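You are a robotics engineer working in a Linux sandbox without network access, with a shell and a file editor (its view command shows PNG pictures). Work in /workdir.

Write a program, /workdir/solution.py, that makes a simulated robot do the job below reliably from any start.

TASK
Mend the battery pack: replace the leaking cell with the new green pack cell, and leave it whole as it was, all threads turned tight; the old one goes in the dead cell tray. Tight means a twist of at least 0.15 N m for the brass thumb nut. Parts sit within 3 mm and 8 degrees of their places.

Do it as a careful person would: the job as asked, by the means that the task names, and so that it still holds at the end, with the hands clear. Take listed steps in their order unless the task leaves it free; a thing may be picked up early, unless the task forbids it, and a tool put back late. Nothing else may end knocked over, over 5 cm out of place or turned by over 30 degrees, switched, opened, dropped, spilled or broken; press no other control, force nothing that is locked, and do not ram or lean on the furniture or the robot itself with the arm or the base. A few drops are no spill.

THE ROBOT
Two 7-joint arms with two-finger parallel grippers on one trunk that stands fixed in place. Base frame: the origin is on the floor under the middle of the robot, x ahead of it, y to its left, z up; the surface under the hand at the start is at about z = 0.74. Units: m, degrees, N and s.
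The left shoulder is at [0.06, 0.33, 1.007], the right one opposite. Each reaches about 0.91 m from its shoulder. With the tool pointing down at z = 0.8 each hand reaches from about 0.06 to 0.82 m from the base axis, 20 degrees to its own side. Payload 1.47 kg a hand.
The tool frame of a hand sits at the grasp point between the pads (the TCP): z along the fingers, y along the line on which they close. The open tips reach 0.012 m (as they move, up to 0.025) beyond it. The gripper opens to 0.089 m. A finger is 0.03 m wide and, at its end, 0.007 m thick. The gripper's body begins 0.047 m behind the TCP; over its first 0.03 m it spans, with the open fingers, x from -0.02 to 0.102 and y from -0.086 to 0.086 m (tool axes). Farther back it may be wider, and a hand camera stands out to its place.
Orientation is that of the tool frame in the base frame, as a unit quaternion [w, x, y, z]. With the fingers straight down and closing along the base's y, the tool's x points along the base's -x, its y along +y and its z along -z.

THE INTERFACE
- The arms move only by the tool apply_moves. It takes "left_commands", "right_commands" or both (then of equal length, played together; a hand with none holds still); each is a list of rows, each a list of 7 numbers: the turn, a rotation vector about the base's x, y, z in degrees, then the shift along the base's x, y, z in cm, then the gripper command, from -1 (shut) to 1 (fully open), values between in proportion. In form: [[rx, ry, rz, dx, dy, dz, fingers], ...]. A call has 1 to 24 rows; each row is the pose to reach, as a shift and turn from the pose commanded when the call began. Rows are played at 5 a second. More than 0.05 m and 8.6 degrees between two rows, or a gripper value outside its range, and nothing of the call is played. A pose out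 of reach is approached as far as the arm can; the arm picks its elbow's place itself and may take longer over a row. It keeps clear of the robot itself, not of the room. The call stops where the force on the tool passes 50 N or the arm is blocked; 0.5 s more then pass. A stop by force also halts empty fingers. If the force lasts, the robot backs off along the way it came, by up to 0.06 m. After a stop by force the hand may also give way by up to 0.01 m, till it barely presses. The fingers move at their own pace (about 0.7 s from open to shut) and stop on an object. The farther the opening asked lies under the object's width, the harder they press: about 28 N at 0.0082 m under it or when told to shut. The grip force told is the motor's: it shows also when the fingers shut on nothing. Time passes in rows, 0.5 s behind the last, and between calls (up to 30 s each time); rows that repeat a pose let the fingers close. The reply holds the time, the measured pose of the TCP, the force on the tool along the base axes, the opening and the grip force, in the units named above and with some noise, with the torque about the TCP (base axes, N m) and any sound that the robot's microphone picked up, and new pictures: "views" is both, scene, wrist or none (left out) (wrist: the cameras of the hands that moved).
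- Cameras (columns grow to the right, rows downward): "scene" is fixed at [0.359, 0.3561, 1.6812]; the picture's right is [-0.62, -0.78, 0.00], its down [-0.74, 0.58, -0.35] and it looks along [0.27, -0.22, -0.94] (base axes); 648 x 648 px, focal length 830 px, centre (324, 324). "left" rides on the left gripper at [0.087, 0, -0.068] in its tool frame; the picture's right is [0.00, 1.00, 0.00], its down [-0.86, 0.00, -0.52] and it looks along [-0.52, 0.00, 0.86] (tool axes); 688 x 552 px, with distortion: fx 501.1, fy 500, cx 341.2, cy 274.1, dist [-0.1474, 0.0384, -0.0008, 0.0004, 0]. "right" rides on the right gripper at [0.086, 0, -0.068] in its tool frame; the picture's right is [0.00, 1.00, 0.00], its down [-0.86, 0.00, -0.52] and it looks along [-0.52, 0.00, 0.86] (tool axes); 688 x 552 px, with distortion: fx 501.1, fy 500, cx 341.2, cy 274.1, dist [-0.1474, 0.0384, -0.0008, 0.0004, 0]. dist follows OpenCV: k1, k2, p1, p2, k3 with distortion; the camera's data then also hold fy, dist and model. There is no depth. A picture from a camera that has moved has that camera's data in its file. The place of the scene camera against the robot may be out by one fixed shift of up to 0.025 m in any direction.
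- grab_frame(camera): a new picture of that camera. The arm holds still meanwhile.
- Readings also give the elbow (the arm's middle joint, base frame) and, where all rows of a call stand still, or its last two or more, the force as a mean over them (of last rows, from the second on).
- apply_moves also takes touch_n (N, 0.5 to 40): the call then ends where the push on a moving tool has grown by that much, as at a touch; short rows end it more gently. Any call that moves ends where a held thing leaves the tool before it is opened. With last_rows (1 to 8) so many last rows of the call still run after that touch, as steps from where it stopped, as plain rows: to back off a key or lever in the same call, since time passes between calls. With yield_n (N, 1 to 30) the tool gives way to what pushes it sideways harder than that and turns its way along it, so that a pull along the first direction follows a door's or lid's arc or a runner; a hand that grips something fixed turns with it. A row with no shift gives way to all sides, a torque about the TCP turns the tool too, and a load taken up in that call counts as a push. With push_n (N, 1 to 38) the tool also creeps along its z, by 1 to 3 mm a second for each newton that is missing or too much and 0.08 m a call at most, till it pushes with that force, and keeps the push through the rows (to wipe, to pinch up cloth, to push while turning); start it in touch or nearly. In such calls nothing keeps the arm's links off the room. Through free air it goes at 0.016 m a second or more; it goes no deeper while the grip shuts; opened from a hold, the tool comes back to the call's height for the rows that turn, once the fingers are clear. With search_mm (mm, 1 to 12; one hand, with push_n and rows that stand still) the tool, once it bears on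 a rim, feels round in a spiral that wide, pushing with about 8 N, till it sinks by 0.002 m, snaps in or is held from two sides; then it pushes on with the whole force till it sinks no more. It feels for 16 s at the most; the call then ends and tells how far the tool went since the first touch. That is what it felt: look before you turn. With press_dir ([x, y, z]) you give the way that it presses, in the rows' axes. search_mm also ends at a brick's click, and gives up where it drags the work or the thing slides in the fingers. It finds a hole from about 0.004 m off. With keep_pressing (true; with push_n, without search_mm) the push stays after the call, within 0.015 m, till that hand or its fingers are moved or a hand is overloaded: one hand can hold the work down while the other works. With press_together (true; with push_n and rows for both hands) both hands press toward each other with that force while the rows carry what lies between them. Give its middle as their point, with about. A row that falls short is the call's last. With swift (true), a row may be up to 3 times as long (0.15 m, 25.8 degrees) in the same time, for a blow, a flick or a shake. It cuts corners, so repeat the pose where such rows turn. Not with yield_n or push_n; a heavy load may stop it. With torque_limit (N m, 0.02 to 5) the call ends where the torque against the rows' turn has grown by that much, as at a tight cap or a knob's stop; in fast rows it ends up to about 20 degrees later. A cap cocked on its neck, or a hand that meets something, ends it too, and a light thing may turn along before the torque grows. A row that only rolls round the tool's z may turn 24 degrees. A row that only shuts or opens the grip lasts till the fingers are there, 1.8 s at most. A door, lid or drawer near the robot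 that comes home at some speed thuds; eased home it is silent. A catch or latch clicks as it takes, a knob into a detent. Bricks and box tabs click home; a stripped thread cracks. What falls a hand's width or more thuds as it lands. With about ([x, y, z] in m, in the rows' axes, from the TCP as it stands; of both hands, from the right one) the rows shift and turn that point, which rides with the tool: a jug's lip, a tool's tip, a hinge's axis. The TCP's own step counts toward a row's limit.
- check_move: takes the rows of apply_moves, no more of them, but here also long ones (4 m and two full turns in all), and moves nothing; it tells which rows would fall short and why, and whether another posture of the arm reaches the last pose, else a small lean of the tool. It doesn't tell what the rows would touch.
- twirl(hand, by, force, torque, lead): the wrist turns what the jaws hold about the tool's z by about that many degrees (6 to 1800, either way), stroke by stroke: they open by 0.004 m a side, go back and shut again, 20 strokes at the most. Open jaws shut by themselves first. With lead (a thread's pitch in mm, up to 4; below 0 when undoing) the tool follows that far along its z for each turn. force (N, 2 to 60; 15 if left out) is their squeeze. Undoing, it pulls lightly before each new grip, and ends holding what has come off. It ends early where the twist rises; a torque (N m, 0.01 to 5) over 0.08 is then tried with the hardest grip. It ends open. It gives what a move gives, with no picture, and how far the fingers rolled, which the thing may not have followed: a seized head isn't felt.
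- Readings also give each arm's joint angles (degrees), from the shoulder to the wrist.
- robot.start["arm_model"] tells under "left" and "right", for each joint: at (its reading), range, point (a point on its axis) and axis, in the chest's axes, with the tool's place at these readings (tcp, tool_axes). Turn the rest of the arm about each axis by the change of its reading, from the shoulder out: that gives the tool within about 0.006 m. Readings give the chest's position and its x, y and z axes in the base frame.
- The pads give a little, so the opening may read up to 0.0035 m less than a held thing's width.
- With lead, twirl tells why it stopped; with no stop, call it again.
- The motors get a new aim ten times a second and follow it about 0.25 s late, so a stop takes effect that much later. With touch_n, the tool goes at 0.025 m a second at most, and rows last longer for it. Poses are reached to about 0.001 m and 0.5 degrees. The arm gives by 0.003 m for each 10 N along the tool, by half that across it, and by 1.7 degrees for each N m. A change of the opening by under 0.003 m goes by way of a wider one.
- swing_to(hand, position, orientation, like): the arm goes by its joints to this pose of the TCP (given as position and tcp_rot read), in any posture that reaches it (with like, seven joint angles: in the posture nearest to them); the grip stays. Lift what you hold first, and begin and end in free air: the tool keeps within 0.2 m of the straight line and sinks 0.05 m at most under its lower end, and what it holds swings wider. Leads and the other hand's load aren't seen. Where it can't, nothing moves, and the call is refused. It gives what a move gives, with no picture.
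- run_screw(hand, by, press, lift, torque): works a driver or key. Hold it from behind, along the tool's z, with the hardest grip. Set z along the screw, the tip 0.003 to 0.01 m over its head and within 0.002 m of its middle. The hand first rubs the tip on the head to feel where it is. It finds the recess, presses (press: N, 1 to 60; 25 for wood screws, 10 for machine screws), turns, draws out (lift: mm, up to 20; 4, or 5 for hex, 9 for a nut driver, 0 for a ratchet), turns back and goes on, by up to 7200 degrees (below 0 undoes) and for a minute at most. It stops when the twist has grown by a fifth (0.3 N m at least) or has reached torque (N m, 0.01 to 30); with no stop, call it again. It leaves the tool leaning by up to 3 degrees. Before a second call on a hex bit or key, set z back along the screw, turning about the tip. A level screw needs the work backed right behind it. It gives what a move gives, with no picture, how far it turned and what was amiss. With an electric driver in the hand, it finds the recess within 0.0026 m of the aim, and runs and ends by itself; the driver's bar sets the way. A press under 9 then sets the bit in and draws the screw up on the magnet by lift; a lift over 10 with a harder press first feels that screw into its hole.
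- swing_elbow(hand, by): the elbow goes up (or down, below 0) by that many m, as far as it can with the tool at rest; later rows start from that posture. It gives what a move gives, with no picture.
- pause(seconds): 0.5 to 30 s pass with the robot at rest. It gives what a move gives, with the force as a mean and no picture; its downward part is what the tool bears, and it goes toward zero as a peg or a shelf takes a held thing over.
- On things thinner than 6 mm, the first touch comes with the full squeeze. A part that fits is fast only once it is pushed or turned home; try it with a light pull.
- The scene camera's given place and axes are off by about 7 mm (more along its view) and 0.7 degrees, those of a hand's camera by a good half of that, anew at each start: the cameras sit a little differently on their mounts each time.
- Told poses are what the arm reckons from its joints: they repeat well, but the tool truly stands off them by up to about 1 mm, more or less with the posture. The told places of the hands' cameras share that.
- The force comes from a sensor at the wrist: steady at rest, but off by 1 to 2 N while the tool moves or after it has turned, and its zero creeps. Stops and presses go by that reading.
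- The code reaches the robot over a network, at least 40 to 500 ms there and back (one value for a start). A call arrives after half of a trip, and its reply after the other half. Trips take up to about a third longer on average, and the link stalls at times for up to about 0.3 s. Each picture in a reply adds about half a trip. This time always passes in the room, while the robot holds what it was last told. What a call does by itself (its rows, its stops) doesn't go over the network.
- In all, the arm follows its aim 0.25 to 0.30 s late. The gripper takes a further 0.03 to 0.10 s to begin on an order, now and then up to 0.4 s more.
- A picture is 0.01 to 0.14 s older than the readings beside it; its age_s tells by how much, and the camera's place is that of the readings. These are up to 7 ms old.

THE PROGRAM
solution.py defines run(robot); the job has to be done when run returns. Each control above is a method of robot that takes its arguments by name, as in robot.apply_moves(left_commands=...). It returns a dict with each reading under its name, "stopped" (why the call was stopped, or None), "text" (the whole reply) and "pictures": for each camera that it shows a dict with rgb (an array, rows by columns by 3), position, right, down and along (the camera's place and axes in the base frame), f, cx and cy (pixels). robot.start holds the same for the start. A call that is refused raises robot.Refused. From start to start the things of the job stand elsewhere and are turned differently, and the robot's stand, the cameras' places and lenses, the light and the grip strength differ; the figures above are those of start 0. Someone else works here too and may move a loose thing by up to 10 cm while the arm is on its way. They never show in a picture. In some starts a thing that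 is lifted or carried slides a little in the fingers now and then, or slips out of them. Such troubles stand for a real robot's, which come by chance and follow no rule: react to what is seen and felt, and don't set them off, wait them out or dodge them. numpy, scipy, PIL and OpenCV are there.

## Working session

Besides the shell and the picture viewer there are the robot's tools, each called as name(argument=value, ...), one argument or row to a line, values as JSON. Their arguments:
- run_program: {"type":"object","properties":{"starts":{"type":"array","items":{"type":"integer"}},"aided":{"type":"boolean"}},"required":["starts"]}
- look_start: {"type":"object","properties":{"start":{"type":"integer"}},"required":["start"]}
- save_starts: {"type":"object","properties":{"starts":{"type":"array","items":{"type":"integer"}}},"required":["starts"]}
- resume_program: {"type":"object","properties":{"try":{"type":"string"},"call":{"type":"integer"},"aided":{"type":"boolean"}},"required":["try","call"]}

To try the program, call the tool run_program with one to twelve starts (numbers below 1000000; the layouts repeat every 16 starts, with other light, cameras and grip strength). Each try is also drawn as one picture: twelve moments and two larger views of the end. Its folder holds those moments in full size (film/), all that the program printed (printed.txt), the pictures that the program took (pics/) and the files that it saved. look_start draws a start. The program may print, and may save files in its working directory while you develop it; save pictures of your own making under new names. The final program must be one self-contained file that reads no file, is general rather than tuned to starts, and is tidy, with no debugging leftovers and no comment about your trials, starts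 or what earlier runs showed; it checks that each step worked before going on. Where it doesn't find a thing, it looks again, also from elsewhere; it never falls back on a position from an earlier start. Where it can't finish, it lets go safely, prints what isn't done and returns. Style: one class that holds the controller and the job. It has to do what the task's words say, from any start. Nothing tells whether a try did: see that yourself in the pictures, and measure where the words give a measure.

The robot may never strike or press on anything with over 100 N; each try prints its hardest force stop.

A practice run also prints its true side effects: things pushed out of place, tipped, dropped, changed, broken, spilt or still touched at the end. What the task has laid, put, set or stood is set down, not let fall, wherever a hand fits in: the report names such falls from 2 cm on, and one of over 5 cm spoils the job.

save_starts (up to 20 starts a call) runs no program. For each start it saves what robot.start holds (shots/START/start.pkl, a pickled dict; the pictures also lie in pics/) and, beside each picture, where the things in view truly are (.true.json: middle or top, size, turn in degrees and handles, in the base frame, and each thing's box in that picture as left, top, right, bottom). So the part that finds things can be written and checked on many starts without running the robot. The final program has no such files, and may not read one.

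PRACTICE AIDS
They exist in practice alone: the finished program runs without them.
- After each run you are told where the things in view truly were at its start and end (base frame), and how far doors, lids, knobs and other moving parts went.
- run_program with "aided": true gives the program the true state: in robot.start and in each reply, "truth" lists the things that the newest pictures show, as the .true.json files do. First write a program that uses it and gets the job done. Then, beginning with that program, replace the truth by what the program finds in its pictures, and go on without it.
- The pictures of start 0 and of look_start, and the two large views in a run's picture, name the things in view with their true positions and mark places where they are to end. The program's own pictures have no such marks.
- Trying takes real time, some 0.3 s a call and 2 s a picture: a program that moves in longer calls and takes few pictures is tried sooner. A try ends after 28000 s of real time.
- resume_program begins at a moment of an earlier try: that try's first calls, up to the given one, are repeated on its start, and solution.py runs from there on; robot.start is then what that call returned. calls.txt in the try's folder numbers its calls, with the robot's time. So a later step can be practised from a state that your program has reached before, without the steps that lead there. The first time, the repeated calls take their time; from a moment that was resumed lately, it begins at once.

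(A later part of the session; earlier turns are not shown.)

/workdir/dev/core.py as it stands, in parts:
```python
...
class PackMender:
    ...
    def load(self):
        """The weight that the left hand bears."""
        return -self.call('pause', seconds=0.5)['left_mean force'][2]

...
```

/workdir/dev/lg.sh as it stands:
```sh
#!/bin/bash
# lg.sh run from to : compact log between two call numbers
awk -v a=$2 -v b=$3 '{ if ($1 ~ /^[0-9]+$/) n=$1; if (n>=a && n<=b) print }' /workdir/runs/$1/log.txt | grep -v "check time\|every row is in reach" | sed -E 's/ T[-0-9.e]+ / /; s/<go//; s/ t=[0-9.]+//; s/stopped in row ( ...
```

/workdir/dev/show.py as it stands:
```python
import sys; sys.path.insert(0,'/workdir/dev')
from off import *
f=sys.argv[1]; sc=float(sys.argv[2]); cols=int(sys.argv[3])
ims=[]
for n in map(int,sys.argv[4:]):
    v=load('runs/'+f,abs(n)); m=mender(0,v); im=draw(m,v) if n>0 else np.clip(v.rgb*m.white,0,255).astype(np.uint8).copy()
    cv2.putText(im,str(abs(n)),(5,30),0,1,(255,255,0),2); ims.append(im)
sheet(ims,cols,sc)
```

```bash
cd /workdir; dev/lg.sh 024_start7 612 660 200 | grep -v "fit \|VIEW" | sed -E 's/ F\[[^]]*\]//' | cut -c1-175 | head -50
```

```text
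612 tuck<wind_up<screw<fasten swing_elbow['left', -0.0219] l[0.4965 0.1823 0.8348 | -164.7 -0.1 -0.2] w0.0355 sw33 j90,34,-76,126,42,53,4
613 roll<wind_up<screw<fasten [4] l[0.4960 0.1818 0.8348 | -74.7 0.1 0.1] w0.0355 sw52 j94,51,-84,125,58,65,84
614 screw<fasten twirl['left', 180, 60, 0.22, 0.8] l[0.4966 0.1822 0.8346 | 105.0 -0.1 -0.1] w0.0355 sw8 j57,12,-39,129,12,42,-65
615 roll<screw<fasten [9] l[0.4970 0.1822 0.8349 | -74.6 -0.3 0.0] w0.0355 sw23 j84,24,-68,128,32,47,101
616 screw<fasten twirl['left', 180, 60, 0.22, 0.8] l[0.4966 0.1827 0.8344 | 105.1 -0.2 0.1] w0.0355 sw4 j39,10,-20,129,5,42,-60
617 roll<screw<fasten [8] l[0.4968 0.1831 0.8340 | -74.8 0.0 0.0] w0.0355 sw8 j58,13,-40,129,12,42,115
618 screw<fasten twirl['left', 180, 60, 0.22, 0.8] l[0.4967 0.1827 0.8338 | 105.2 -0.1 -0.1] w0.0355 sw1 j23,10,-5,129,1,41,-57
619 roll<screw<fasten [8] l[0.4972 0.1828 0.8343 | -75.0 -0.1 0.1] w0.0355 sw3 j38,10,-19,129,5,41,120
620 screw<fasten twirl['left', 180, 60, 0.22, 0.8] l[0.4968 0.1819 0.8335 | 104.8 -0.2 -0.0] w0.0355 sw-1 j13,10,6,129,-2,41,-55
621 roll<screw<fasten [9] l[0.4971 0.1825 0.8334 | -74.8 -0.1 0.1] w0.0355 sw2 j28,10,-10,129,2,41,122
622 screw<fasten twirl['left', 180, 60, 0.22, 0.8] l[0.4973 0.1832 0.8332 | 105.0 -0.2 0.1] w0.0355 sw-1 j11,10,8,129,-2,41,-55
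623 roll<screw<fasten [9] l[0.4970 0.1838 0.8334 | -74.4 0.2 0.0] w0.0355 sw1 j26,10,-8,129,2,41,123
624 screw<fasten twirl['left', 180, 60, 0.22, 0.8] l[0.4968 0.1833 0.8330 | 105.0 0.0 0.0] w0.0355 sw-2 j9,10,9,129,-2,41,-55
625 roll<screw<fasten [9] l[0.4969 0.1826 0.8330 | -74.6 -0.1 0.1] w0.0355 sw1 j25,10,-7,129,2,41,123
626 screw<fasten twirl['left', 180, 60, 0.22, 0.8] l[0.4968 0.1840 0.8326 | 105.0 -0.1 0.1] w0.0355 sw-2 j8,10,10,129,-3,41,-54
627 roll<screw<fasten [9] l[0.4972 0.1839 0.8334 | -74.7 -0.1 -0.1] w0.0355 sw1 j24,10,-6,129,2,41,122
628 screw<fasten twirl['left', 180, 60, 0.22, 0.8] l[0.4965 0.1829 0.8325 | 105.2 -0.2 -0.0] w0.0355 sw-2 j7,10,12,129,-3,41,-54
629 roll<screw<fasten [8] l[0.4965 0.1832 0.8323 | -74.9 -0.1 -0.1] w0.0355 sw1 j23,10,-5,129,1,41,123
630 screw<fasten twirl['left', 180, 60, 0.22, 0.8] l[0.4963 0.1842 0.8320 | 105.1 -0.1 -0.1] w0.0355 sw-2 j7,10,12,129,-3,41,-54
631 roll<screw<fasten [8] l[0.4962 0.1850 0.8324 | -74.8 -0.2 0.1] w0.0355 sw1 j22,10,-4,130,1,41,123
632 screw<fasten twirl['left', 180, 60, 0.22, 0.8] l[0.4964 0.1826 0.8319 | 104.7 -0.0 0.2] w0.0355 sw-2 j6,10,13,129,-3,41,-54
633 roll<screw<fasten [9] l[0.4965 0.1825 0.8319 | -74.7 -0.2 -0.0] w0.0355 sw1 j22,10,-4,129,1,41,123
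634 screw<fasten twirl['left', 180, 60, 0.22, 0.8] l[0.4965 0.1852 0.8319 | 105.0 -0.2 -0.0] w0.0355 sw-2 j6,10,13,129,-4,41,-54
635 roll<screw<fasten [9] l[0.4962 0.1855 0.8316 | -74.6 -0.2 0.1] w0.0355 sw1 j22,10,-3,130,1,40,123
636 screw<fasten twirl['left', 180, 60, 0.22, 0.8] l[0.4961 0.1844 0.8314 | 105.2 -0.0 0.2] w0.0355 sw-2 j5,10,14,129,-3,41,-54
637 roll<screw<fasten [8] l[0.4960 0.1843 0.8319 | -74.7 -0.2 0.1] w0.0355 sw1 j22,10,-3,130,1,41,123
638 screw<fasten twirl['left', 180, 60, 0.22, 0.8] l[0.4957 0.1843 0.8316 | -99.2 -0.1 0.1] w0.0355 sw0 j19,10,-1,130,0,41,99 STOP the twist at the wrist rose to
639 fingers<screw<fasten [2] l[0.4957 0.1843 0.8316 | -99.2 -0.1 0.1] w0.0355 sw0 j19,10,-1,130,0,41,99
640 move<screw<fasten [3] l[0.4953 0.1845 0.8715 | -99.2 -0.1 0.1] w0.0355 sw0 j19,5,-1,128,0,47,99
641 fingers<search<screw<fasten [2] l[0.4953 0.1845 0.8714 | -99.2 -0.1 0.1] w0.0604 sw0 j19,5,-1,128,0,47,99
642 tuck<move<travel<examine swing_elbow['left', -0.0178] l[0.4956 0.1846 0.8715 | -99.2 0.0 0.2] w0.0604 sw-18 j-54,18,75,127,-23,50,116
643 move<travel<examine<search [5] l[0.4738 0.1390 0.9408 | -74.9 0.0 -0.2] w0.0604 sw-9 j-70,8,97,122,-10,59,137
   chose [0.4957 0.1857 0.8307 | -74.7 0.0 0.0] [0.015  0.0149 0.0149 0.0149]
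646 move<travel<screw<fasten [4] l[0.4956 0.1859 0.8701 | -75.0 0.0 0.0] w0.0604 sw-16 j-51,16,72,127,-21,50,139
647 move<touch_top<touch_top<confirm [2] l[0.4964 0.1863 0.8550 | -75.0 -0.0 0.2] w0.0604 sw-18 j-48,18,68,128,-23,48,140
648 fingers<touch_top<touch_top<confirm [2] l[0.4963 0.1863 0.8550 | -75.0 -0.0 0.2] w0.0 sw-18 j-48,18,68,128,-23,48,140
649 feel<touch_top<touch_top<confirm [19, 2.5] l[0.4960 0.1863 0.8413 | -75.0 -0.0 0.2] w0.0 sw-19 j-46,20,66,128,-26,46,142 STOP r15
650 move<touch_top<touch_top<confirm [4] l[0.4954 0.1856 0.8629 | -75.0 -0.0 0.2] w0.0 sw-16 j-49,17,69,128,-21,48,139
   top of thumb nut: -1.30 mm
== STEP 16 tighten the thumb nut call 650
651 fingers<reach_for<pick_up<put_on [2] l[0.4955 0.1856 0.8628 | -75.0 -0.0 0.2] w0.0456 sw-16 j-49,17,69,128,-21,48,139
   chose [0.6162 0.1802 0.7687 | -39.4 0.0 0.0] [0.0299 0.0243 0.0228 0.0184]
653 move<travel<reach_for<pick_up [7] l[0.6169 0.1805 0.8703 | -39.2 -0.2 -0.3] w0.0456 sw-25 j-23,35,47,98,-28,60,174
654 move<travel<reach_for<pick_up [3] l[0.6159 0.1804 0.8336 | -39.6 0.3 0.0] w0.0456 sw-21 j-17,35,39,100,-26,55,172
656 move<creep<reach_for<pick_up [14, 2.5] l[0.6163 0.1802 0.7686 | -39.2 -0.3 0.1] w0.0456 sw-15 j-7,38,25,102,-22,44,170
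658 fingers<grip<pick_up<put_on [2] l[0.6164 0.1803 0.7685 | -39.2 -0.3 0.1] w0.024 sw-15 j-7,38,25,102,-22,44,170
659 load<pick_up<put_on<fasten pause[0.5] l[0.6165 0.1803 0.7685 | -39.2 -0.3 0.1] w0.024 sw-15 j-7,38,25,102,-22,44,170
660 feel<pick_up<put_on<fasten [17, 20] l[0.6169 0.1802 0.7893 | -39.2 -0.3 0.1] w0.024 sw-15 j-7,36,26,102,-20,47,169
```

```bash
cd /workdir; dev/lg.sh 024_start2 163 225 200 | grep -v "fit \|VIEW\|gauge" | sed -E 's/ F\[[^]]*\]//' | cut -c1-150 | head -60
```

```text
163 move<travel<set_down<park [24] l[0.4019 0.1538 0.8679 | 163.9 0.3 0.3] w0.0237 sw27 j133,27,-107,142,34,52,-14
164 move<travel<set_down<park [16] l[0.3703 0.1401 0.8707 | 60.3 0.4 -0.2] w0.0237 sw18 j156,21,-125,146,23,48,-106
165 move<travel<set_down<park [6] l[0.3712 0.1401 0.8044 | 59.9 0.2 -0.0] w0.0237 sw6 j139,6,-106,150,12,32,-98
167 move<settle<set_down<park [2] l[0.3703 0.1398 0.8040 | 59.9 0.1 0.1] w0.0237 sw7 j139,7,-106,150,12,32,-98
168 move<settle<set_down<park [2] l[0.3703 0.1401 0.8051 | 59.9 0.1 0.1] w0.0237 sw7 j139,7,-106,150,13,33,-98
169 move<creep<set_down<park [6, 2.5] l[0.3705 0.1397 0.7836 | 60.0 -0.2 -0.1] w0.0237 sw-6 j136,-6,-106,151,-14,28,-78
170 feel<set_down<park<take_off [22, 2.5] l[0.3708 0.1394 0.7697 | 60.0 -0.1 -0.2] w0.0237 sw-10 j143,-11,-115,150,-24,27,-71 STOP r14
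171 fingers<release<release<set_down [2] l[0.3707 0.1395 0.7696 | 60.0 -0.1 -0.2] w0.0356 sw-10 j143,-11,-115,150,-24,27,-71
172 move<set_down<park<take_off [4] l[0.3704 0.1399 0.8101 | 60.0 -0.1 -0.2] w0.0356 sw-11 j106,-11,-76,150,-20,35,-74
== STEP 4 take off the cover call 172
   chose [0.4622 0.2387 0.8302 | 79.6 0.0 0.0] [0.015  0.0146]
174 move<travel<reach_for<pick_up [3] l[0.3711 0.1394 0.8404 | 60.1 -0.1 -0.2] w0.0356 sw-17 j97,-18,-66,148,-26,42,-69
175 move<travel<reach_for<pick_up [6] l[0.4616 0.2392 0.8954 | 79.8 0.2 -0.0] w0.0356 sw-20 j89,-20,-73,135,-23,54,-69
177 move<settle<reach_for<pick_up [2] l[0.4616 0.2396 0.8952 | 81.2 -0.3 0.3] w0.0356 sw-19 j89,-19,-73,134,-23,54,-68
178 move<creep<reach_for<pick_up [15, 2.5] l[0.4609 0.2385 0.8299 | 81.6 -0.1 -0.2] w0.0356 sw-13 j112,-13,-99,139,-20,40,-70
180 move<settle<reach_for<pick_up [2] l[0.4617 0.2402 0.8301 | 81.5 0.1 0.2] w0.0356 sw-14 j112,-14,-100,139,-21,41,-70
181 fingers<grip<pick_up<take_off [2] l[0.4616 0.2402 0.8301 | 81.6 0.1 0.2] w0.016 sw-14 j112,-14,-100,139,-21,41,-70
182 load<pick_up<take_off pause[0.5] l[0.4617 0.2402 0.8301 | 81.5 0.1 0.2] w0.016 sw-14 j112,-14,-100,139,-21,41,-70
183 feel<pick_up<take_off [17, 20] l[0.4614 0.2402 0.8504 | 81.5 0.1 0.2] w0.016 sw-13 j101,-13,-88,138,-18,44,-72
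184 load<pick_up<take_off pause[0.5] l[0.4614 0.2403 0.8503 | 81.5 0.1 0.2] w0.016 sw-13 j101,-13,-88,138,-18,44,-72
185 move<pick_up<take_off [6] l[0.4619 0.2399 0.9081 | 81.6 0.2 -0.0] w0.016 sw-20 j85,-20,-69,134,-22,56,-68
   chose [0.4607 0.4205 0.8138 | -180.0 0.0 0.0] [0.0341 0.0341 0.034  0.034 ]
188 move<travel<set_down<park [4] l[0.4615 0.2404 0.9413 | 81.6 0.2 -0.0] w0.016 sw-23 j82,-23,-64,130,-23,62,-67
189 move<travel<set_down<park [16] l[0.4609 0.4206 0.9399 | -179.5 -0.0 0.1] w0.016 sw-18 j50,-19,-59,131,-18,60,3
190 move<travel<set_down<park [8] l[0.4610 0.4203 0.8488 | 179.8 -0.1 0.1] w0.016 sw-1 j58,-1,-71,139,-2,42,-12
192 move<settle<set_down<park [2] l[0.4588 0.4214 0.8491 | 179.8 0.3 -0.1] w0.016 sw-3 j58,-3,-70,140,-5,41,-10
193 move<creep<set_down<park [6, 2.5] l[0.4587 0.4213 0.8274 | -179.7 0.3 -0.1] w0.016 sw6 j60,6,-73,141,10,38,-20
194 feel<set_down<park<take_off [22, 2.5] l[0.4587 0.4200 0.8138 | -179.7 0.2 0.0] w0.016 sw10 j56,10,-68,141,16,36,-24 STOP r14
195 fingers<release<release<set_down [2] l[0.4588 0.4201 0.8138 | -179.7 0.2 0.0] w0.0364 sw10 j56,10,-68,141,16,36,-24
196 move<set_down<park<take_off [4] l[0.4591 0.4209 0.8541 | -179.7 0.3 0.0] w0.0364 sw-6 j62,-6,-74,139,-9,43,-6
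== STEP 5 take off the board call 196
197 move<travel<hold_down<pick_up [8] l[0.4810 0.2389 0.9404 | -179.5 0.0 0.0] w0.0364 sw-8 j67,-9,-52,128,-9,58,20
   chose [0.4613 0.2391 0.8117 | -98.5 0.0 0.0] [0.0148 0.0053]
201 move<hold_down<pick_up<take_off [16] r[0.5210 0.0637 0.9761 | -164.9 0.2 -50.0] w0.0 j23,20,3,101,57,63,-19
202 move<hold_down<pick_up<take_off [5] r[0.5219 0.0634 0.8758 | -164.9 -0.1 -50.0] w0.0 j24,29,2,104,62,56,-30
203 move<hold_down<pick_up<take_off [5] r[0.4991 0.1449 0.8056 | -165.1 -0.3 -49.9] w0.0 j30,40,7,98,68,46,-32
204 move<creep<hold_down<pick_up [8, 2.5] r[0.4949 0.1601 0.7748 | -165.1 0.2 -49.8] w0.0 j31,45,9,95,70,43,-34
205 feel<hold_down<pick_up<take_off [15, 3] r[0.4957 0.1610 0.7735 | -165.2 0.2 -50.0] w0.0 j31,45,9,95,70,43,-34 STOP r4
206 hold_down<pick_up<take_off [6, 30, [0, 0, -1], True] r[0.4975 0.1666 0.7680 | -164.9 1.1 -50.8] w0.0 j30,47,10,94,70,42,-36
207 fingers<reach_for<pick_up<take_off [2] l[0.4804 0.2394 0.9404 | -179.5 0.0 0.0] w0.0345 sw-8 j66,-9,-52,128,-9,58,19
   chose [0.4613 0.2391 0.8117 | -98.5 0.0 0.0] [0.0148 0.0053]
209 move<travel<reach_for<pick_up [13] l[0.4611 0.2386 0.8771 | -98.4 0.0 0.2] w0.0345 sw-4 j56,-5,-42,137,-5,47,98
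211 move<settle<reach_for<pick_up [2] l[0.4621 0.2388 0.8765 | -98.5 0.0 0.2] w0.0345 sw-3 j56,-5,-43,137,-4,46,98
212 move<creep<reach_for<pick_up [14, 2.5] l[0.4616 0.2388 0.8119 | -98.5 0.0 0.2] w0.0345 sw4 j54,6,-41,140,7,35,89
214 fingers<grip<pick_up<take_off [2] l[0.4610 0.2390 0.8112 | -98.5 -0.3 -0.4] w0.022 sw4 j54,7,-41,140,8,36,88
215 load<pick_up<take_off pause[0.5] l[0.4611 0.2390 0.8112 | -98.5 -0.3 -0.4] w0.022 sw4 j54,7,-41,140,8,36,88
216 feel<pick_up<take_off [17, 20] l[0.4615 0.2391 0.8314 | -98.5 -0.3 -0.3] w0.022 sw2 j54,3,-42,139,4,39,92 HEARD pop
217 load<pick_up<take_off pause[0.5] l[0.4615 0.2391 0.8312 | -98.5 -0.3 -0.3] w0.022 sw2 j54,3,-42,139,4,39,92
218 move<pick_up<take_off [4] l[0.4620 0.2390 0.8637 | -98.5 -0.3 -0.3] w0.022 sw-2 j54,-2,-41,138,-2,45,96
   chose [0.3805 0.0700 0.7681 | -30.0 -0.6 0.0] [0.029  0.0287 0.0285 0.0284]
221 move<travel<set_down<park [4] l[0.4619 0.2394 0.9009 | -98.5 -0.3 -0.3] w0.022 sw-6 j59,-8,-46,135,-7,52,100
222 move<travel<set_down<park [15] l[0.3804 0.0693 0.8997 | -98.5 -0.3 -0.3] w0.022 sw-3 j67,-6,-28,135,-3,51,123
223 move<travel<set_down<park [11] l[0.3799 0.0703 0.9012 | -30.1 -0.3 -0.1] w0.022 sw16 j-30,-16,67,135,18,53,175
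224 move<travel<set_down<park [9] l[0.3815 0.0698 0.8031 | -30.0 -0.8 -0.0] w0.022 sw19 j-68,-20,109,139,32,38,166
```

```bash
cd /workdir; sed -n 1040,1112p runs/024_start2/log.txt | grep -v "every row is in reach" | sed -E 's/ T[-0-9.e]+ / /; s/<go//; s/ t=[0-9.]+//; s/stopped in row ([0-9]+) \((left|right) hand\):?/r\1/; s/ j[-0-9,]+//' | cut -c1-175
```

```text
793 fingers<reach_for<pick_up<put_on [2] l[0.3410 0.2400 0.8099 | -29.7 0.4 0.0] F[0.3, -0.2, -0.1] w0.0464 sw38
   chose [0.3410 0.2410 0.7687 | 120.0 0.0 0.0] [0.0243 0.0222 0.0204 0.02  ]
795 move<travel<reach_for<pick_up [24] l[0.3408 0.2410 0.8284 | 167.4 0.1 -0.0] F[0.3, 0.0, -0.4] w0.0464 sw15
796 tuck<move<travel<reach_for swing_elbow['left', -0.018295927301907607] l[0.3409 0.2409 0.8283 | 167.4 0.0 0.0] F[0.1, 0.0, -0.5] w0.0464 sw25
797 move<travel<reach_for<pick_up [8] l[0.3414 0.2410 0.8333 | 120.0 0.1 0.1] F[-0.2, -0.2, 0.0] w0.0464 sw19
798 VIEW 120 look<reach_for<pick_up<put_on
   fit thumb nut(table) v[120] [0.3397 0.2417 0.7407 | 150.0 0.0 0.0] sup 0.92 seen 1.00 d [0.0015 0.0000 0.0000 | -0.0 0.0 0.0]
799 move<settle<reach_for<pick_up [2] l[0.3395 0.2420 0.8338 | 120.0 0.1 0.1] F[0.0, 0.1, -0.5] w0.0464 sw19
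800 move<creep<reach_for<pick_up [15, 2.5] l[0.3393 0.2413 0.7695 | 120.0 0.1 0.1] F[0.0, -0.1, -0.3] w0.0464 sw8
801 VIEW 121 look<reach_for<pick_up<put_on
   fit thumb nut(table) v[121] [0.3394 0.2417 0.7407 | 150.2 0.0 0.0] sup 0.62 seen 1.00 d [0.0003 0.0002 0.0000 | 0.2 0.0 0.0]
802 move<settle<reach_for<pick_up [2] l[0.3402 0.2417 0.7684 | 120.0 0.1 0.1] F[0.1, -0.1, 0.1] w0.0464 sw8
803 move<settle<reach_for<pick_up [2] l[0.3387 0.2420 0.7684 | 120.5 -0.4 -0.5] F[0.1, -0.1, 0.1] w0.0464 sw8
804 move<settle<reach_for<pick_up [2] l[0.3396 0.2416 0.7687 | 120.0 0.1 0.1] F[0.1, 0.1, -0.2] w0.0464 sw8
805 fingers<grip<pick_up<put_on [2] l[0.3396 0.2416 0.7687 | 120.0 0.1 0.1] F[0.0, 0.2, -0.2] w0.0241 sw8
806 load<pick_up<put_on<fasten pause[0.5] l[0.3397 0.2416 0.7687 | 120.0 0.1 0.1] F[0.0, 0.1, -0.1] w0.0241 sw8
807 feel<pick_up<put_on<fasten [17, 20] l[0.3399 0.2417 0.7890 | 120.0 0.1 0.1] F[-0.1, -0.1, -0.5] w0.0241 sw13
808 load<pick_up<put_on<fasten pause[0.5] l[0.3397 0.2417 0.7888 | 120.0 0.1 0.1] F[0.0, -0.1, -0.5] w0.0241 sw13
809 move<pick_up<put_on<fasten [2] l[0.3401 0.2417 0.7988 | 120.0 0.1 0.1] F[0.0, 0.1, -0.2] w0.0241 sw15
810 move<travel<seat<put_on [7] l[0.3397 0.2417 0.8708 | 120.1 0.1 0.1] F[-0.2, 0.1, -0.6] w0.0241 sw24
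811 tuck<move<travel<seat swing_elbow['left', -0.04178408137051438] l[0.3396 0.2416 0.8705 | 120.0 0.1 0.1] F[-0.1, 0.0, -0.4] w0.0241 sw42
812 tuck<move<travel<seat swing_elbow['left', 0.04591272547652038] l[0.3396 0.2417 0.8706 | 120.1 0.1 0.2] F[-0.1, 0.0, -0.3] w0.0241 sw24
813 tuck<move<travel<seat swing_elbow['left', -0.041068124981561344] l[0.3396 0.2416 0.8704 | 120.1 0.1 0.4] F[0.2, 0.1, -0.1] w0.0241 sw42
814 move<travel<seat<put_on [12] l[0.4808 0.2931 0.8703 | -165.1 0.3 -0.2] F[0.2, -0.2, -0.4] w0.0241 sw44
815 VIEW 122 aim<seat<put_on<fasten
   gauge thumb nut v122 [0.0010 0.0001 -0.0279 | -0.0 -1.0 -0.0] d[0.7 0.1 0.1] sup 0.52 score 13/11
   fit pack(table) v[122] [0.4613 0.2329 0.7407 | -107.1 0.0 0.0] sup 0.07 seen 0.59 d [-0.0010 -0.0053 0.0000 | -4.6 0.0 0.0]
   fit pack(table) v[122] [0.5239 0.2876 0.7407 | 79.6 0.0 0.0] sup 0.06 seen 0.71 d [-0.0680 0.0439 0.0000 | -177.8 0.0 0.0]
   fit pack(table) v[122] [0.5281 0.2908 0.7407 | 174.4 0.0 0.0] sup 0.12 seen 0.61 d [-0.0720 0.0473 0.0000 | -83.0 0.0 0.0]
   fit pack(table) v[122] [0.5230 0.2910 0.7407 | -94.1 0.0 0.0] sup 0.04 seen 0.79 d [-0.0711 0.0423 0.0000 | 8.5 0.0 0.0]
   fit pack(table) v[122] [0.5194 0.2915 0.7407 | -3.6 0.0 0.0] sup 0.45 seen 0.66 d [-0.0708 0.0387 0.0000 | 99.0 0.0 0.0]
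TROUBLE the pack is not where it was
816 move<recover<recover [6] l[0.4805 0.2930 0.9115 | -164.7 0.0 -0.2] F[-0.1, 0.2, -0.6] w0.0241 sw45
817 VIEW 123 park<recover<recover
   gauge thumb nut v123 [0.0012 0.0002 -0.0279 | -0.0 -2.1 -0.0] d[ 0.2  0.2 -0. ] sup 0.57 score 17/12
   chose [0.5009 0.3612 0.7687 | -120.0 2.1 0.0] [0.0354 0.0354 0.0354 0.0353]
819 tuck<move<travel<set_down swing_elbow['left', 0.05089285753973875] l[0.4799 0.2933 0.9110 | -164.7 -0.1 -0.2] F[0.1, 0.1, -0.6] w0.0241 sw26
820 move<travel<set_down<park [10] l[0.5039 0.3588 0.8272 | -120.8 1.2 1.1] F[-14.3, -7.7, 41.0] w0.0241 sw31
821 move<travel<set_down<park [3] l[0.5054 0.3601 0.8276 | -120.7 1.2 1.1] F[-1.4, -1.1, 5.6] w0.0241 sw31 STOP r2 the force on the tool passed its limit at 64 N (the readings
TROUBLE in recover r2 the force on the tool passed its limit at 64 N (the readings are from after the stop); the commanded pose is now the measured one
822 move<recover<recover [10] l[0.5049 0.3602 0.9093 | -120.7 1.3 1.1] F[0.2, -0.2, -0.1] w0.0241 sw32
823 VIEW 124 park<recover<recover
   gauge thumb nut v124 [0.0018 0.0005 -0.0257 | 0.0 -3.9 -0.0] d[0.6 0.3 2.3] sup 0.56 score 16/10
   chose [0.5005 0.3612 0.7664 | -105.0 3.9 0.0] [0.0353 0.0353 0.0352 0.0352]
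825 move<travel<set_down<park [9] l[0.5017 0.3637 0.8274 | -105.2 3.2 0.3] F[-14.2, -1.3, 41.0] w0.0241 sw36
826 move<travel<set_down<park [3] l[0.5029 0.3650 0.8277 | -105.1 3.0 0.3] F[-2.3, -1.2, 6.9] w0.0241 sw35 STOP r2 the force on the tool passed its limit at 69 N (the readings
TROUBLE in recover r2 the force on the tool passed its limit at 69 N (the readings are from after the stop); the commanded pose is now the measured one
827 move<recover<recover [10] l[0.5028 0.3653 0.9092 | -105.1 3.2 0.5] F[-0.1, -0.2, -0.4] w0.0241 sw36
828 VIEW 125 park<recover<recover
   gauge thumb nut v125 [0.0012 0.0008 -0.0252 | 0.0 -4.2 -0.0] d[-0.6  0.2  0.4] sup 0.56 score 16/18
   chose [0.5001 0.3606 0.7660 | -105.0 4.2 0.0] [0.0353 0.0353 0.0352 0.0352]
830 tuck<move<travel<set_down swing_elbow['left', 0.02649934556525144] l[0.5030 0.3651 0.9091 | -105.1 3.2 0.5] F[0.0, 0.0, -0.4] w0.0241 sw27
831 move<travel<set_down<park [5] l[0.5012 0.3615 0.8281 | -105.1 3.6 -0.3] F[-0.2, -0.2, 0.7] w0.0241 sw27 STOP r5 the force on the tool passed its limit at 50 N (the reading
TROUBLE in recover r5 the force on the tool passed its limit at 50 N (the readings are from after the stop); the commanded pose is now the measured one
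832 move<recover<recover [10] l[0.5008 0.3616 0.9102 | -105.1 3.6 -0.3] F[0.1, 0.2, -0.4] w0.0241 sw27
833 VIEW 126 park<recover<recover
   gauge thumb nut v126 [0.0016 0.0009 -0.0252 | 0.0 -5.0 -0.0] d[0.4 0.1 0.1] sup 0.63 score 21/17
   chose [0.5001 0.3604 0.7659 | -90.0 5.0 0.0] [0.0352 0.0351 0.0351 0.035 ]
835 move<travel<set_down<park [9] l[0.5015 0.3620 0.8276 | -90.3 3.8 -0.1] F[-15.1, -2.2, 42.5] w0.0241 sw30
836 move<travel<set_down<park [3] l[0.5022 0.3634 0.8281 | -90.2 4.1 -0.0] F[-2.9, -0.9, 6.8] w0.0241 sw31 STOP r2 the force on the tool passed its limit at 68 N (the readings
TROUBLE in recover r2 the force on the tool passed its limit at 68 N (the readings are from after the stop); the commanded pose is now the measured one
837 move<recover<recover [10] l[0.5023 0.3628 0.9094 | -90.2 4.1 -0.0] F[-0.1, -0.2, -0.4] w0.0241 sw31
838 VIEW 127 park<recover<recover
   gauge thumb nut v127 [0.0018 0.0010 -0.0251 | 0.0 -5.3 -0.0] d[0.2 0.1 0.1] sup 0.69 score 24/22
   chose [0.3409 0.2399 0.7658 | -30.0 5.3 0.0] [0.0351 0.035  0.035  0.035 ]
840 move<travel<set_down<park [17] l[0.3412 0.2402 0.8404 | -30.1 5.1 -0.2] F[-0.1, 0.1, -0.1] w0.0241 sw57
841 move<travel<set_down<park [4] l[0.3414 0.2394 0.8005 | -30.2 5.6 0.0] F[-0.3, 0.2, 0.1] w0.0241 sw55
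```

```bash
cd /workdir; sed -n 955,1040p runs/024_start2/log.txt | grep -v "every row is in reach" | sed -E 's/ T[-0-9.e]+ / /; s/<go//; s/ t=[0-9.]+//; s/stopped in row ([0-9]+) \((left|right) hand\):?/r\1/; s/ j[-0-9,]+//' | cut -c1-190
```

```text
   gauge thumb nut v112 [-0.0020 0.0002 -0.0285 | -0.0 -0.5 0.0] d[0.2 0.1 0.1] sup 0.63 score 20/16
   fit pack(table) v[112] [0.4657 0.2306 0.7407 | -102.9 0.0 0.0] sup 0.74 seen 0.51 d [0.0003 -0.0001 0.0000 | 0.1 0.0 0.0]
   fit studs(pack) v[112] [0.4657 0.2307 0.7407 | -102.9 0.0 0.0] sup 0.60 seen 0.69 d [-0.0002 -0.0001 0.0000 | 0.0 0.0 0.0]
720 move<settle<seat<put_on [2] l[0.4773 0.2926 0.8447 | -165.2 0.7 -0.0] F[-0.2, 0.2, -0.4] w0.0237 sw22
721 feel<seat<put_on<fasten [16, 2.5] l[0.4771 0.2931 0.8398 | -165.2 0.7 -0.0] F[-0.4, -0.9, 0.0] w0.0237 sw22 STOP r6 
INJECT thumb nut [0.4794 0.2936 0.8114 | -165.2 0.2 -0.0]
722 move<seat<put_on<fasten [4] l[0.4776 0.2932 0.8637 | -165.2 0.8 -0.0] F[-0.1, -0.1, 0.1] w0.0279 sw23
723 move<seat<put_on<fasten [3] l[0.4775 0.2931 0.8636 | -165.2 0.8 -0.0] F[0.0, -0.3, -0.1] w0.0 sw23
TROUBLE the thumb nut slipped out of the fingers
724 fingers<recover<recover [2] l[0.4775 0.2931 0.8636 | -165.2 0.8 -0.0] F[-0.2, -0.1, -0.2] w0.004 sw23
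725 move<recover<recover [6] l[0.4771 0.2928 0.9106 | -165.2 0.8 -0.0] F[0.0, 0.0, 0.0] w0.004 sw26
726 fingers<search<retrace<take_off [2] l[0.4773 0.2928 0.9108 | -165.2 0.8 -0.0] F[-0.1, -0.2, -0.1] w0.0595 sw26
727 move<travel<examine<search [3] l[0.4996 0.2987 0.9412 | -165.2 -0.0 0.1] F[0.1, 0.1, 0.2] w0.0595 sw24
728 VIEW 113 examine<search<retrace<take_off
729 tuck<move<travel<examine swing_elbow['left', -0.016614149103623306] l[0.4995 0.2988 0.9410 | -165.2 -0.0 0.1] F[0.0, 0.0, -0.1] w0.0595 sw30
730 move<travel<examine<search [12] l[0.4900 0.2761 0.9401 | 120.0 -0.1 -0.2] F[0.1, -0.3, -0.2] w0.0595 sw16
731 VIEW 114 examine<search<retrace<take_off
732 move<travel<examine<search [22] l[0.4761 0.3086 0.9410 | -95.7 0.1 0.1] F[0.0, -0.3, 0.3] w0.0595 sw51
733 tuck<move<travel<examine swing_elbow['left', 0.06658544256475842] l[0.4765 0.3083 0.9403 | -95.7 -0.1 0.1] F[-0.2, -0.1, 0.0] w0.0595 sw25
734 move<travel<examine<search [4] l[0.4746 0.3135 0.9414 | -74.9 -0.2 -0.0] F[-0.1, -0.2, 0.2] w0.0595 sw29
735 VIEW 115 examine<search<retrace<take_off
   locate thumb nut v[113, 114, 115] [0.4794 0.2933 0.8172 | 168.9 -0.2 0.8] 40 ['0.84/1.00/59'] [([0.478, 0.293, 0.814], -106.0, 0), ([0.37, 0.14, 0.747], -106.0, 0)]
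736 fingers<reach_for<wind_up<unscrew [2] l[0.4747 0.3132 0.9414 | -75.0 -0.2 -0.0] F[0.0, -0.1, 0.5] w0.0356 sw29 cpu9.4
   chose [0.4800 0.2931 0.8357 | -45.2 0.0 0.0] [0.015  0.0149 0.0149 0.0149]
738 move<travel<reach_for<wind_up [6] l[0.4799 0.2932 0.9002 | -45.2 0.1 -0.3] F[0.1, -0.3, 0.8] w0.0356 sw35
739 VIEW 116 look<reach_for<wind_up<unscrew
   fit pack(table) v[116] [0.4660 0.2308 0.7407 | -102.7 0.0 0.0] sup 0.72 seen 0.87 d [-0.0002 0.0003 0.0000 | 0.3 0.0 0.0]
740 move<creep<reach_for<wind_up [14, 2.5] l[0.4803 0.2931 0.8358 | -44.8 0.0 0.0] F[0.1, -0.1, -0.3] w0.0356 sw33
741 VIEW 117 look<reach_for<wind_up<unscrew
   fit pack(table) v[117] [0.4662 0.2308 0.7407 | -102.6 0.0 0.0] sup 0.70 seen 0.56 d [-0.0000 0.0003 0.0000 | 0.1 0.0 0.0]
742 tuck<wind_up<unscrew<pick_up swing_elbow['left', -0.05443248224463278] l[0.4805 0.2932 0.8363 | -44.7 -0.0 0.3] F[-0.1, 0.0, -0.1] w0.0356 sw50
743 roll<wind_up<unscrew<pick_up [12] l[0.4801 0.2931 0.8366 | 59.7 0.1 0.2] F[0.4, 0.1, 0.1] w0.0356 sw6
744 fingers<grip<unscrew<pick_up [2] l[0.4796 0.2936 0.8363 | 59.9 0.1 0.3] F[-0.8, 0.6, -0.2] w0.0237 sw6
745 roll<unscrew<pick_up<take_off [23] l[0.4793 0.2927 0.8362 | -30.5 -0.1 0.1] F[-1.0, -0.9, -0.2] w0.0241 sw52
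746 load<unscrew<pick_up<take_off pause[0.5] l[0.4794 0.2927 0.8362 | -30.3 0.0 0.0] F[-2.9, -1.8, 0.6] w0.0241 sw52
747 feel<unscrew<pick_up<take_off [4, 2] l[0.4794 0.2925 0.8362 | -30.1 -0.1 0.1] F[-0.9, -0.9, 0.1] w0.0241 sw52 STOP r3 
748 fingers<unscrew<pick_up<take_off [2] l[0.4800 0.2930 0.8360 | -30.1 -0.1 0.1] F[0.0, 0.2, 0.3] w0.036 sw52
749 roll<unscrew<pick_up<take_off [12] l[0.4799 0.2925 0.8361 | 59.9 0.1 0.5] F[0.6, 0.1, -0.1] w0.036 sw7
750 fingers<grip<unscrew<pick_up [2] l[0.4804 0.2925 0.8366 | 60.0 0.1 0.5] F[1.3, -0.8, 0.7] w0.0241 sw7
751 roll<unscrew<pick_up<take_off [15] l[0.4782 0.2912 0.8359 | -30.1 -0.0 -0.1] F[-4.4, -3.1, 1.7] w0.0241 sw52
752 load<unscrew<pick_up<take_off pause[0.5] l[0.4782 0.2912 0.8359 | -30.1 -0.0 -0.1] F[-4.5, -3.1, 1.7] w0.0241 sw52
753 feel<unscrew<pick_up<take_off [4, 2] l[0.4782 0.2914 0.8359 | -30.1 -0.1 0.0] F[-2.3, -2.3, 0.6] w0.0241 sw52 STOP r2 
754 fingers<unscrew<pick_up<take_off [2] l[0.4799 0.2931 0.8358 | -30.0 -0.1 0.0] F[0.0, 0.2, 0.2] w0.036 sw52
755 roll<unscrew<pick_up<take_off [12] l[0.4799 0.2925 0.8361 | 59.7 -0.3 0.2] F[0.1, 0.3, 0.1] w0.036 sw6
756 fingers<grip<unscrew<pick_up [2] l[0.4809 0.2930 0.8369 | 59.8 -0.3 -0.0] F[2.4, -1.4, 0.8] w0.0241 sw6
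757 roll<unscrew<pick_up<take_off [15] l[0.4783 0.2908 0.8352 | -30.3 -0.1 -0.2] F[-4.1, -3.9, -0.1] w0.0237 sw51
758 load<unscrew<pick_up<take_off pause[0.5] l[0.4783 0.2909 0.8352 | -30.3 -0.1 -0.1] F[-4.5, -4.2, -0.1] w0.0237 sw51
759 feel<unscrew<pick_up<take_off [4, 2] l[0.4782 0.2913 0.8351 | -30.3 -0.0 -0.1] F[-2.6, -2.7, 0.1] w0.0237 sw51 STOP r3 
760 fingers<unscrew<pick_up<take_off [2] l[0.4799 0.2932 0.8351 | -29.7 -0.3 0.3] F[0.0, -0.1, 0.1] w0.036 sw51
761 roll<unscrew<pick_up<take_off [13] l[0.4800 0.2923 0.8358 | 59.5 -0.1 0.2] F[1.3, -0.4, 0.2] w0.0364 sw6
762 fingers<grip<unscrew<pick_up [2] l[0.4813 0.2921 0.8363 | 59.5 -0.2 -0.1] F[2.5, -2.3, 1.0] w0.0241 sw6
763 roll<unscrew<pick_up<take_off [15] l[0.4809 0.2937 0.8361 | -29.8 -0.1 0.5] F[3.0, 0.5, 1.5] w0.0241 sw51
764 load<unscrew<pick_up<take_off pause[0.5] l[0.4809 0.2937 0.8361 | -29.9 -0.1 0.5] F[2.5, 0.5, 1.9] w0.0241 sw51
765 feel<unscrew<pick_up<take_off [4, 2] l[0.4807 0.2937 0.8361 | -29.5 -0.2 0.6] F[3.3, 0.2, -0.1] w0.0241 sw51 STOP r2 
766 fingers<unscrew<pick_up<take_off [2] l[0.4801 0.2936 0.8358 | -30.1 0.1 0.2] F[0.0, 0.1, 0.1] w0.036 sw50
767 roll<unscrew<pick_up<take_off [12] l[0.4798 0.2931 0.8360 | 59.6 -0.2 0.3] F[0.1, 0.0, 0.2] w0.036 sw6
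768 fingers<grip<unscrew<pick_up [2] l[0.4795 0.2928 0.8360 | 59.7 -0.2 0.3] F[-0.3, 0.0, -0.1] w0.0237 sw6
769 roll<unscrew<pick_up<take_off [15] l[0.4787 0.2920 0.8355 | -29.9 0.1 0.1] F[-3.7, 0.8, 1.0] w0.0237 sw50
770 load<unscrew<pick_up<take_off pause[0.5] l[0.4787 0.2920 0.8355 | -29.9 -0.1 0.3] F[-4.0, 0.2, 1.4] w0.0237 sw50
771 feel<unscrew<pick_up<take_off [4, 2] l[0.4790 0.2919 0.8359 | -29.8 0.1 0.1] F[-2.6, -0.6, 0.1] w0.0237 sw50 STOP r4 
772 fingers<unscrew<pick_up<take_off [2] l[0.4797 0.2932 0.8364 | -29.9 -0.2 0.4] F[-0.1, 0.0, 0.1] w0.0356 sw50
773 roll<unscrew<pick_up<take_off [13] l[0.4796 0.2933 0.8369 | 59.7 -0.4 0.2] F[0.3, -0.2, -0.4] w0.0356 sw5
774 fingers<grip<unscrew<pick_up [2] l[0.4800 0.2932 0.8371 | 59.9 -0.2 0.3] F[-0.5, -0.1, 2.7] w0.0237 sw5
775 roll<unscrew<pick_up<take_off [15] l[0.4802 0.2931 0.8367 | -30.3 -0.4 0.3] F[1.1, -0.2, 0.0] w0.0237 sw49
776 load<unscrew<pick_up<take_off pause[0.5] l[0.4802 0.2930 0.8367 | -30.5 -0.3 0.3] F[1.0, 0.5, -0.2] w0.0237 sw49
777 feel<unscrew<pick_up<take_off [4, 2] l[0.4804 0.2927 0.8405 | -30.5 -0.3 0.3] F[0.2, -0.1, -0.5] w0.0237 sw49
778 load<unscrew<pick_up<take_off pause[0.5] l[0.4805 0.2928 0.8405 | -30.5 -0.3 0.3] F[0.3, 0.0, -0.5] w0.0237 sw49
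779 load<pick_up<take_off<put_on pause[0.5] l[0.4805 0.2928 0.8405 | -30.5 -0.3 0.3] F[0.1, 0.0, -0.5] w0.0237 sw49
780 feel<pick_up<take_off<put_on [17, 20] l[0.4799 0.2929 0.8601 | -30.5 -0.3 0.3] F[0.2, 0.1, -0.6] w0.0237 sw49
781 load<pick_up<take_off<put_on pause[0.5] l[0.4798 0.2930 0.8599 | -30.5 -0.3 0.3] F[-0.2, 0.1, -0.5] w0.0237 sw49
782 move<pick_up<take_off<put_on [2] l[0.4797 0.2930 0.8640 | -30.5 -0.3 0.3] F[0.0, 0.2, -0.3] w0.0237 sw49
783 VIEW 118 park<take_off<put_on<fasten
   gauge thumb nut v118 [-0.0007 0.0004 -0.0293 | 180.0 -0.0 0.0] d[-0.   0.4 -0.5] sup 0.56 score 16/16
   chose [0.3414 0.2403 0.7700 | -30.0 -0.0 -0.0] [0.0362 0.0362 0.0362 0.0357]
785 tuck<move<travel<set_down swing_elbow['left', 0.06753950934250065] l[0.4791 0.2930 0.8633 | -30.3 -0.2 0.2] F[0.0, -0.2, -0.5] w0.0237 sw27
786 move<travel<set_down<park [12] l[0.3426 0.2405 0.8712 | -30.0 0.3 0.2] F[0.0, 0.0, -0.3] w0.0237 sw44
787 move<travel<set_down<park [6] l[0.3409 0.2405 0.8052 | -30.1 0.1 -0.1] F[0.1, 0.0, -0.2] w0.0237 sw37
788 VIEW 119 set_down<park<take_off<put_on
   gauge thumb nut v119 [-0.0000 0.0006 -0.0294 | 180.0 0.4 0.0] d[ 0.6  0.2 -0.1] sup 0.58 score 17/17
789 move<creep<set_down<park [6, 2.5] l[0.3402 0.2397 0.7836 | -29.5 0.1 -0.1] F[0.0, 0.2, -0.5] w0.0237 sw34
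790 feel<set_down<park<take_off [22, 2.5] l[0.3411 0.2401 0.7700 | -29.5 0.1 -0.1] F[0.3, -0.1, -0.5] w0.0237 sw31 STOP r13
791 fingers<release<release<set_down [2] l[0.3411 0.2401 0.7700 | -29.5 0.5 0.2] F[0.2, -0.1, -0.2] w0.0356 sw32
792 move<set_down<park<take_off [4] l[0.3412 0.2399 0.8100 | -29.5 0.5 0.2] F[0.2, -0.3, 0.0] w0.0356 sw38
793 fingers<reach_for<pick_up<put_on [2] l[0.3410 0.2400 0.8099 | -29.7 0.4 0.0] F[0.3, -0.2, -0.1] w0.0464 sw38
```

```bash
cd /workdir; python dev/show.py 024_start2 0.6 3 -118 -119 -120 -121 -122 -123; python - <<E
import pickle
for n in (117,118,119,120,121,122,123):
    m=pickle.load(open(f'runs/024_start2/v/{n:03d}.pkl','rb'))
    print(n,[(t['name'][:14],t.get('centre'),t.get('yaw')) for t in m['truth'] if t['name'] in ('battery pack base','dead cell tray','spare cell holder') and 'centre' in t])
E
```

```text
117 [('battery pack b', [0.464, 0.231, 0.776], -103.0), ('spare cell hol', [0.616, 0.32, 0.749], -90.0), ('dead cell tray', [0.606, 0.445, 0.752], -90.0)]
118 [('battery pack b', [0.543, 0.291, 0.776], -3.0), ('spare cell hol', [0.636, 0.397, 0.749], -89.0), ('dead cell tray', [0.604, 0.501, 0.752], -89.0)]
119 [('battery pack b', [0.543, 0.291, 0.776], -3.0), ('spare cell hol', [0.636, 0.397, 0.749], -89.0), ('dead cell tray', [0.604, 0.501, 0.752], -89.0)]
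120 [('battery pack b', [0.543, 0.291, 0.776], -3.0), ('spare cell hol', [0.636, 0.397, 0.749], -89.0), ('dead cell tray', [0.604, 0.501, 0.752], -89.0)]
121 [('battery pack b', [0.543, 0.291, 0.776], -3.0), ('spare cell hol', [0.636, 0.397, 0.749], -89.0), ('dead cell tray', [0.604, 0.501, 0.752], -89.0)]
122 [('battery pack b', [0.543, 0.291, 0.776], -3.0), ('spare cell hol', [0.636, 0.397, 0.749], -89.0), ('dead cell tray', [0.604, 0.501, 0.752], -89.0)]
123 [('battery pack b', [0.543, 0.291, 0.776], -3.0), ('spare cell hol', [0.636, 0.397, 0.749], -89.0), ('dead cell tray', [0.604, 0.501, 0.752], -89.0)]
```

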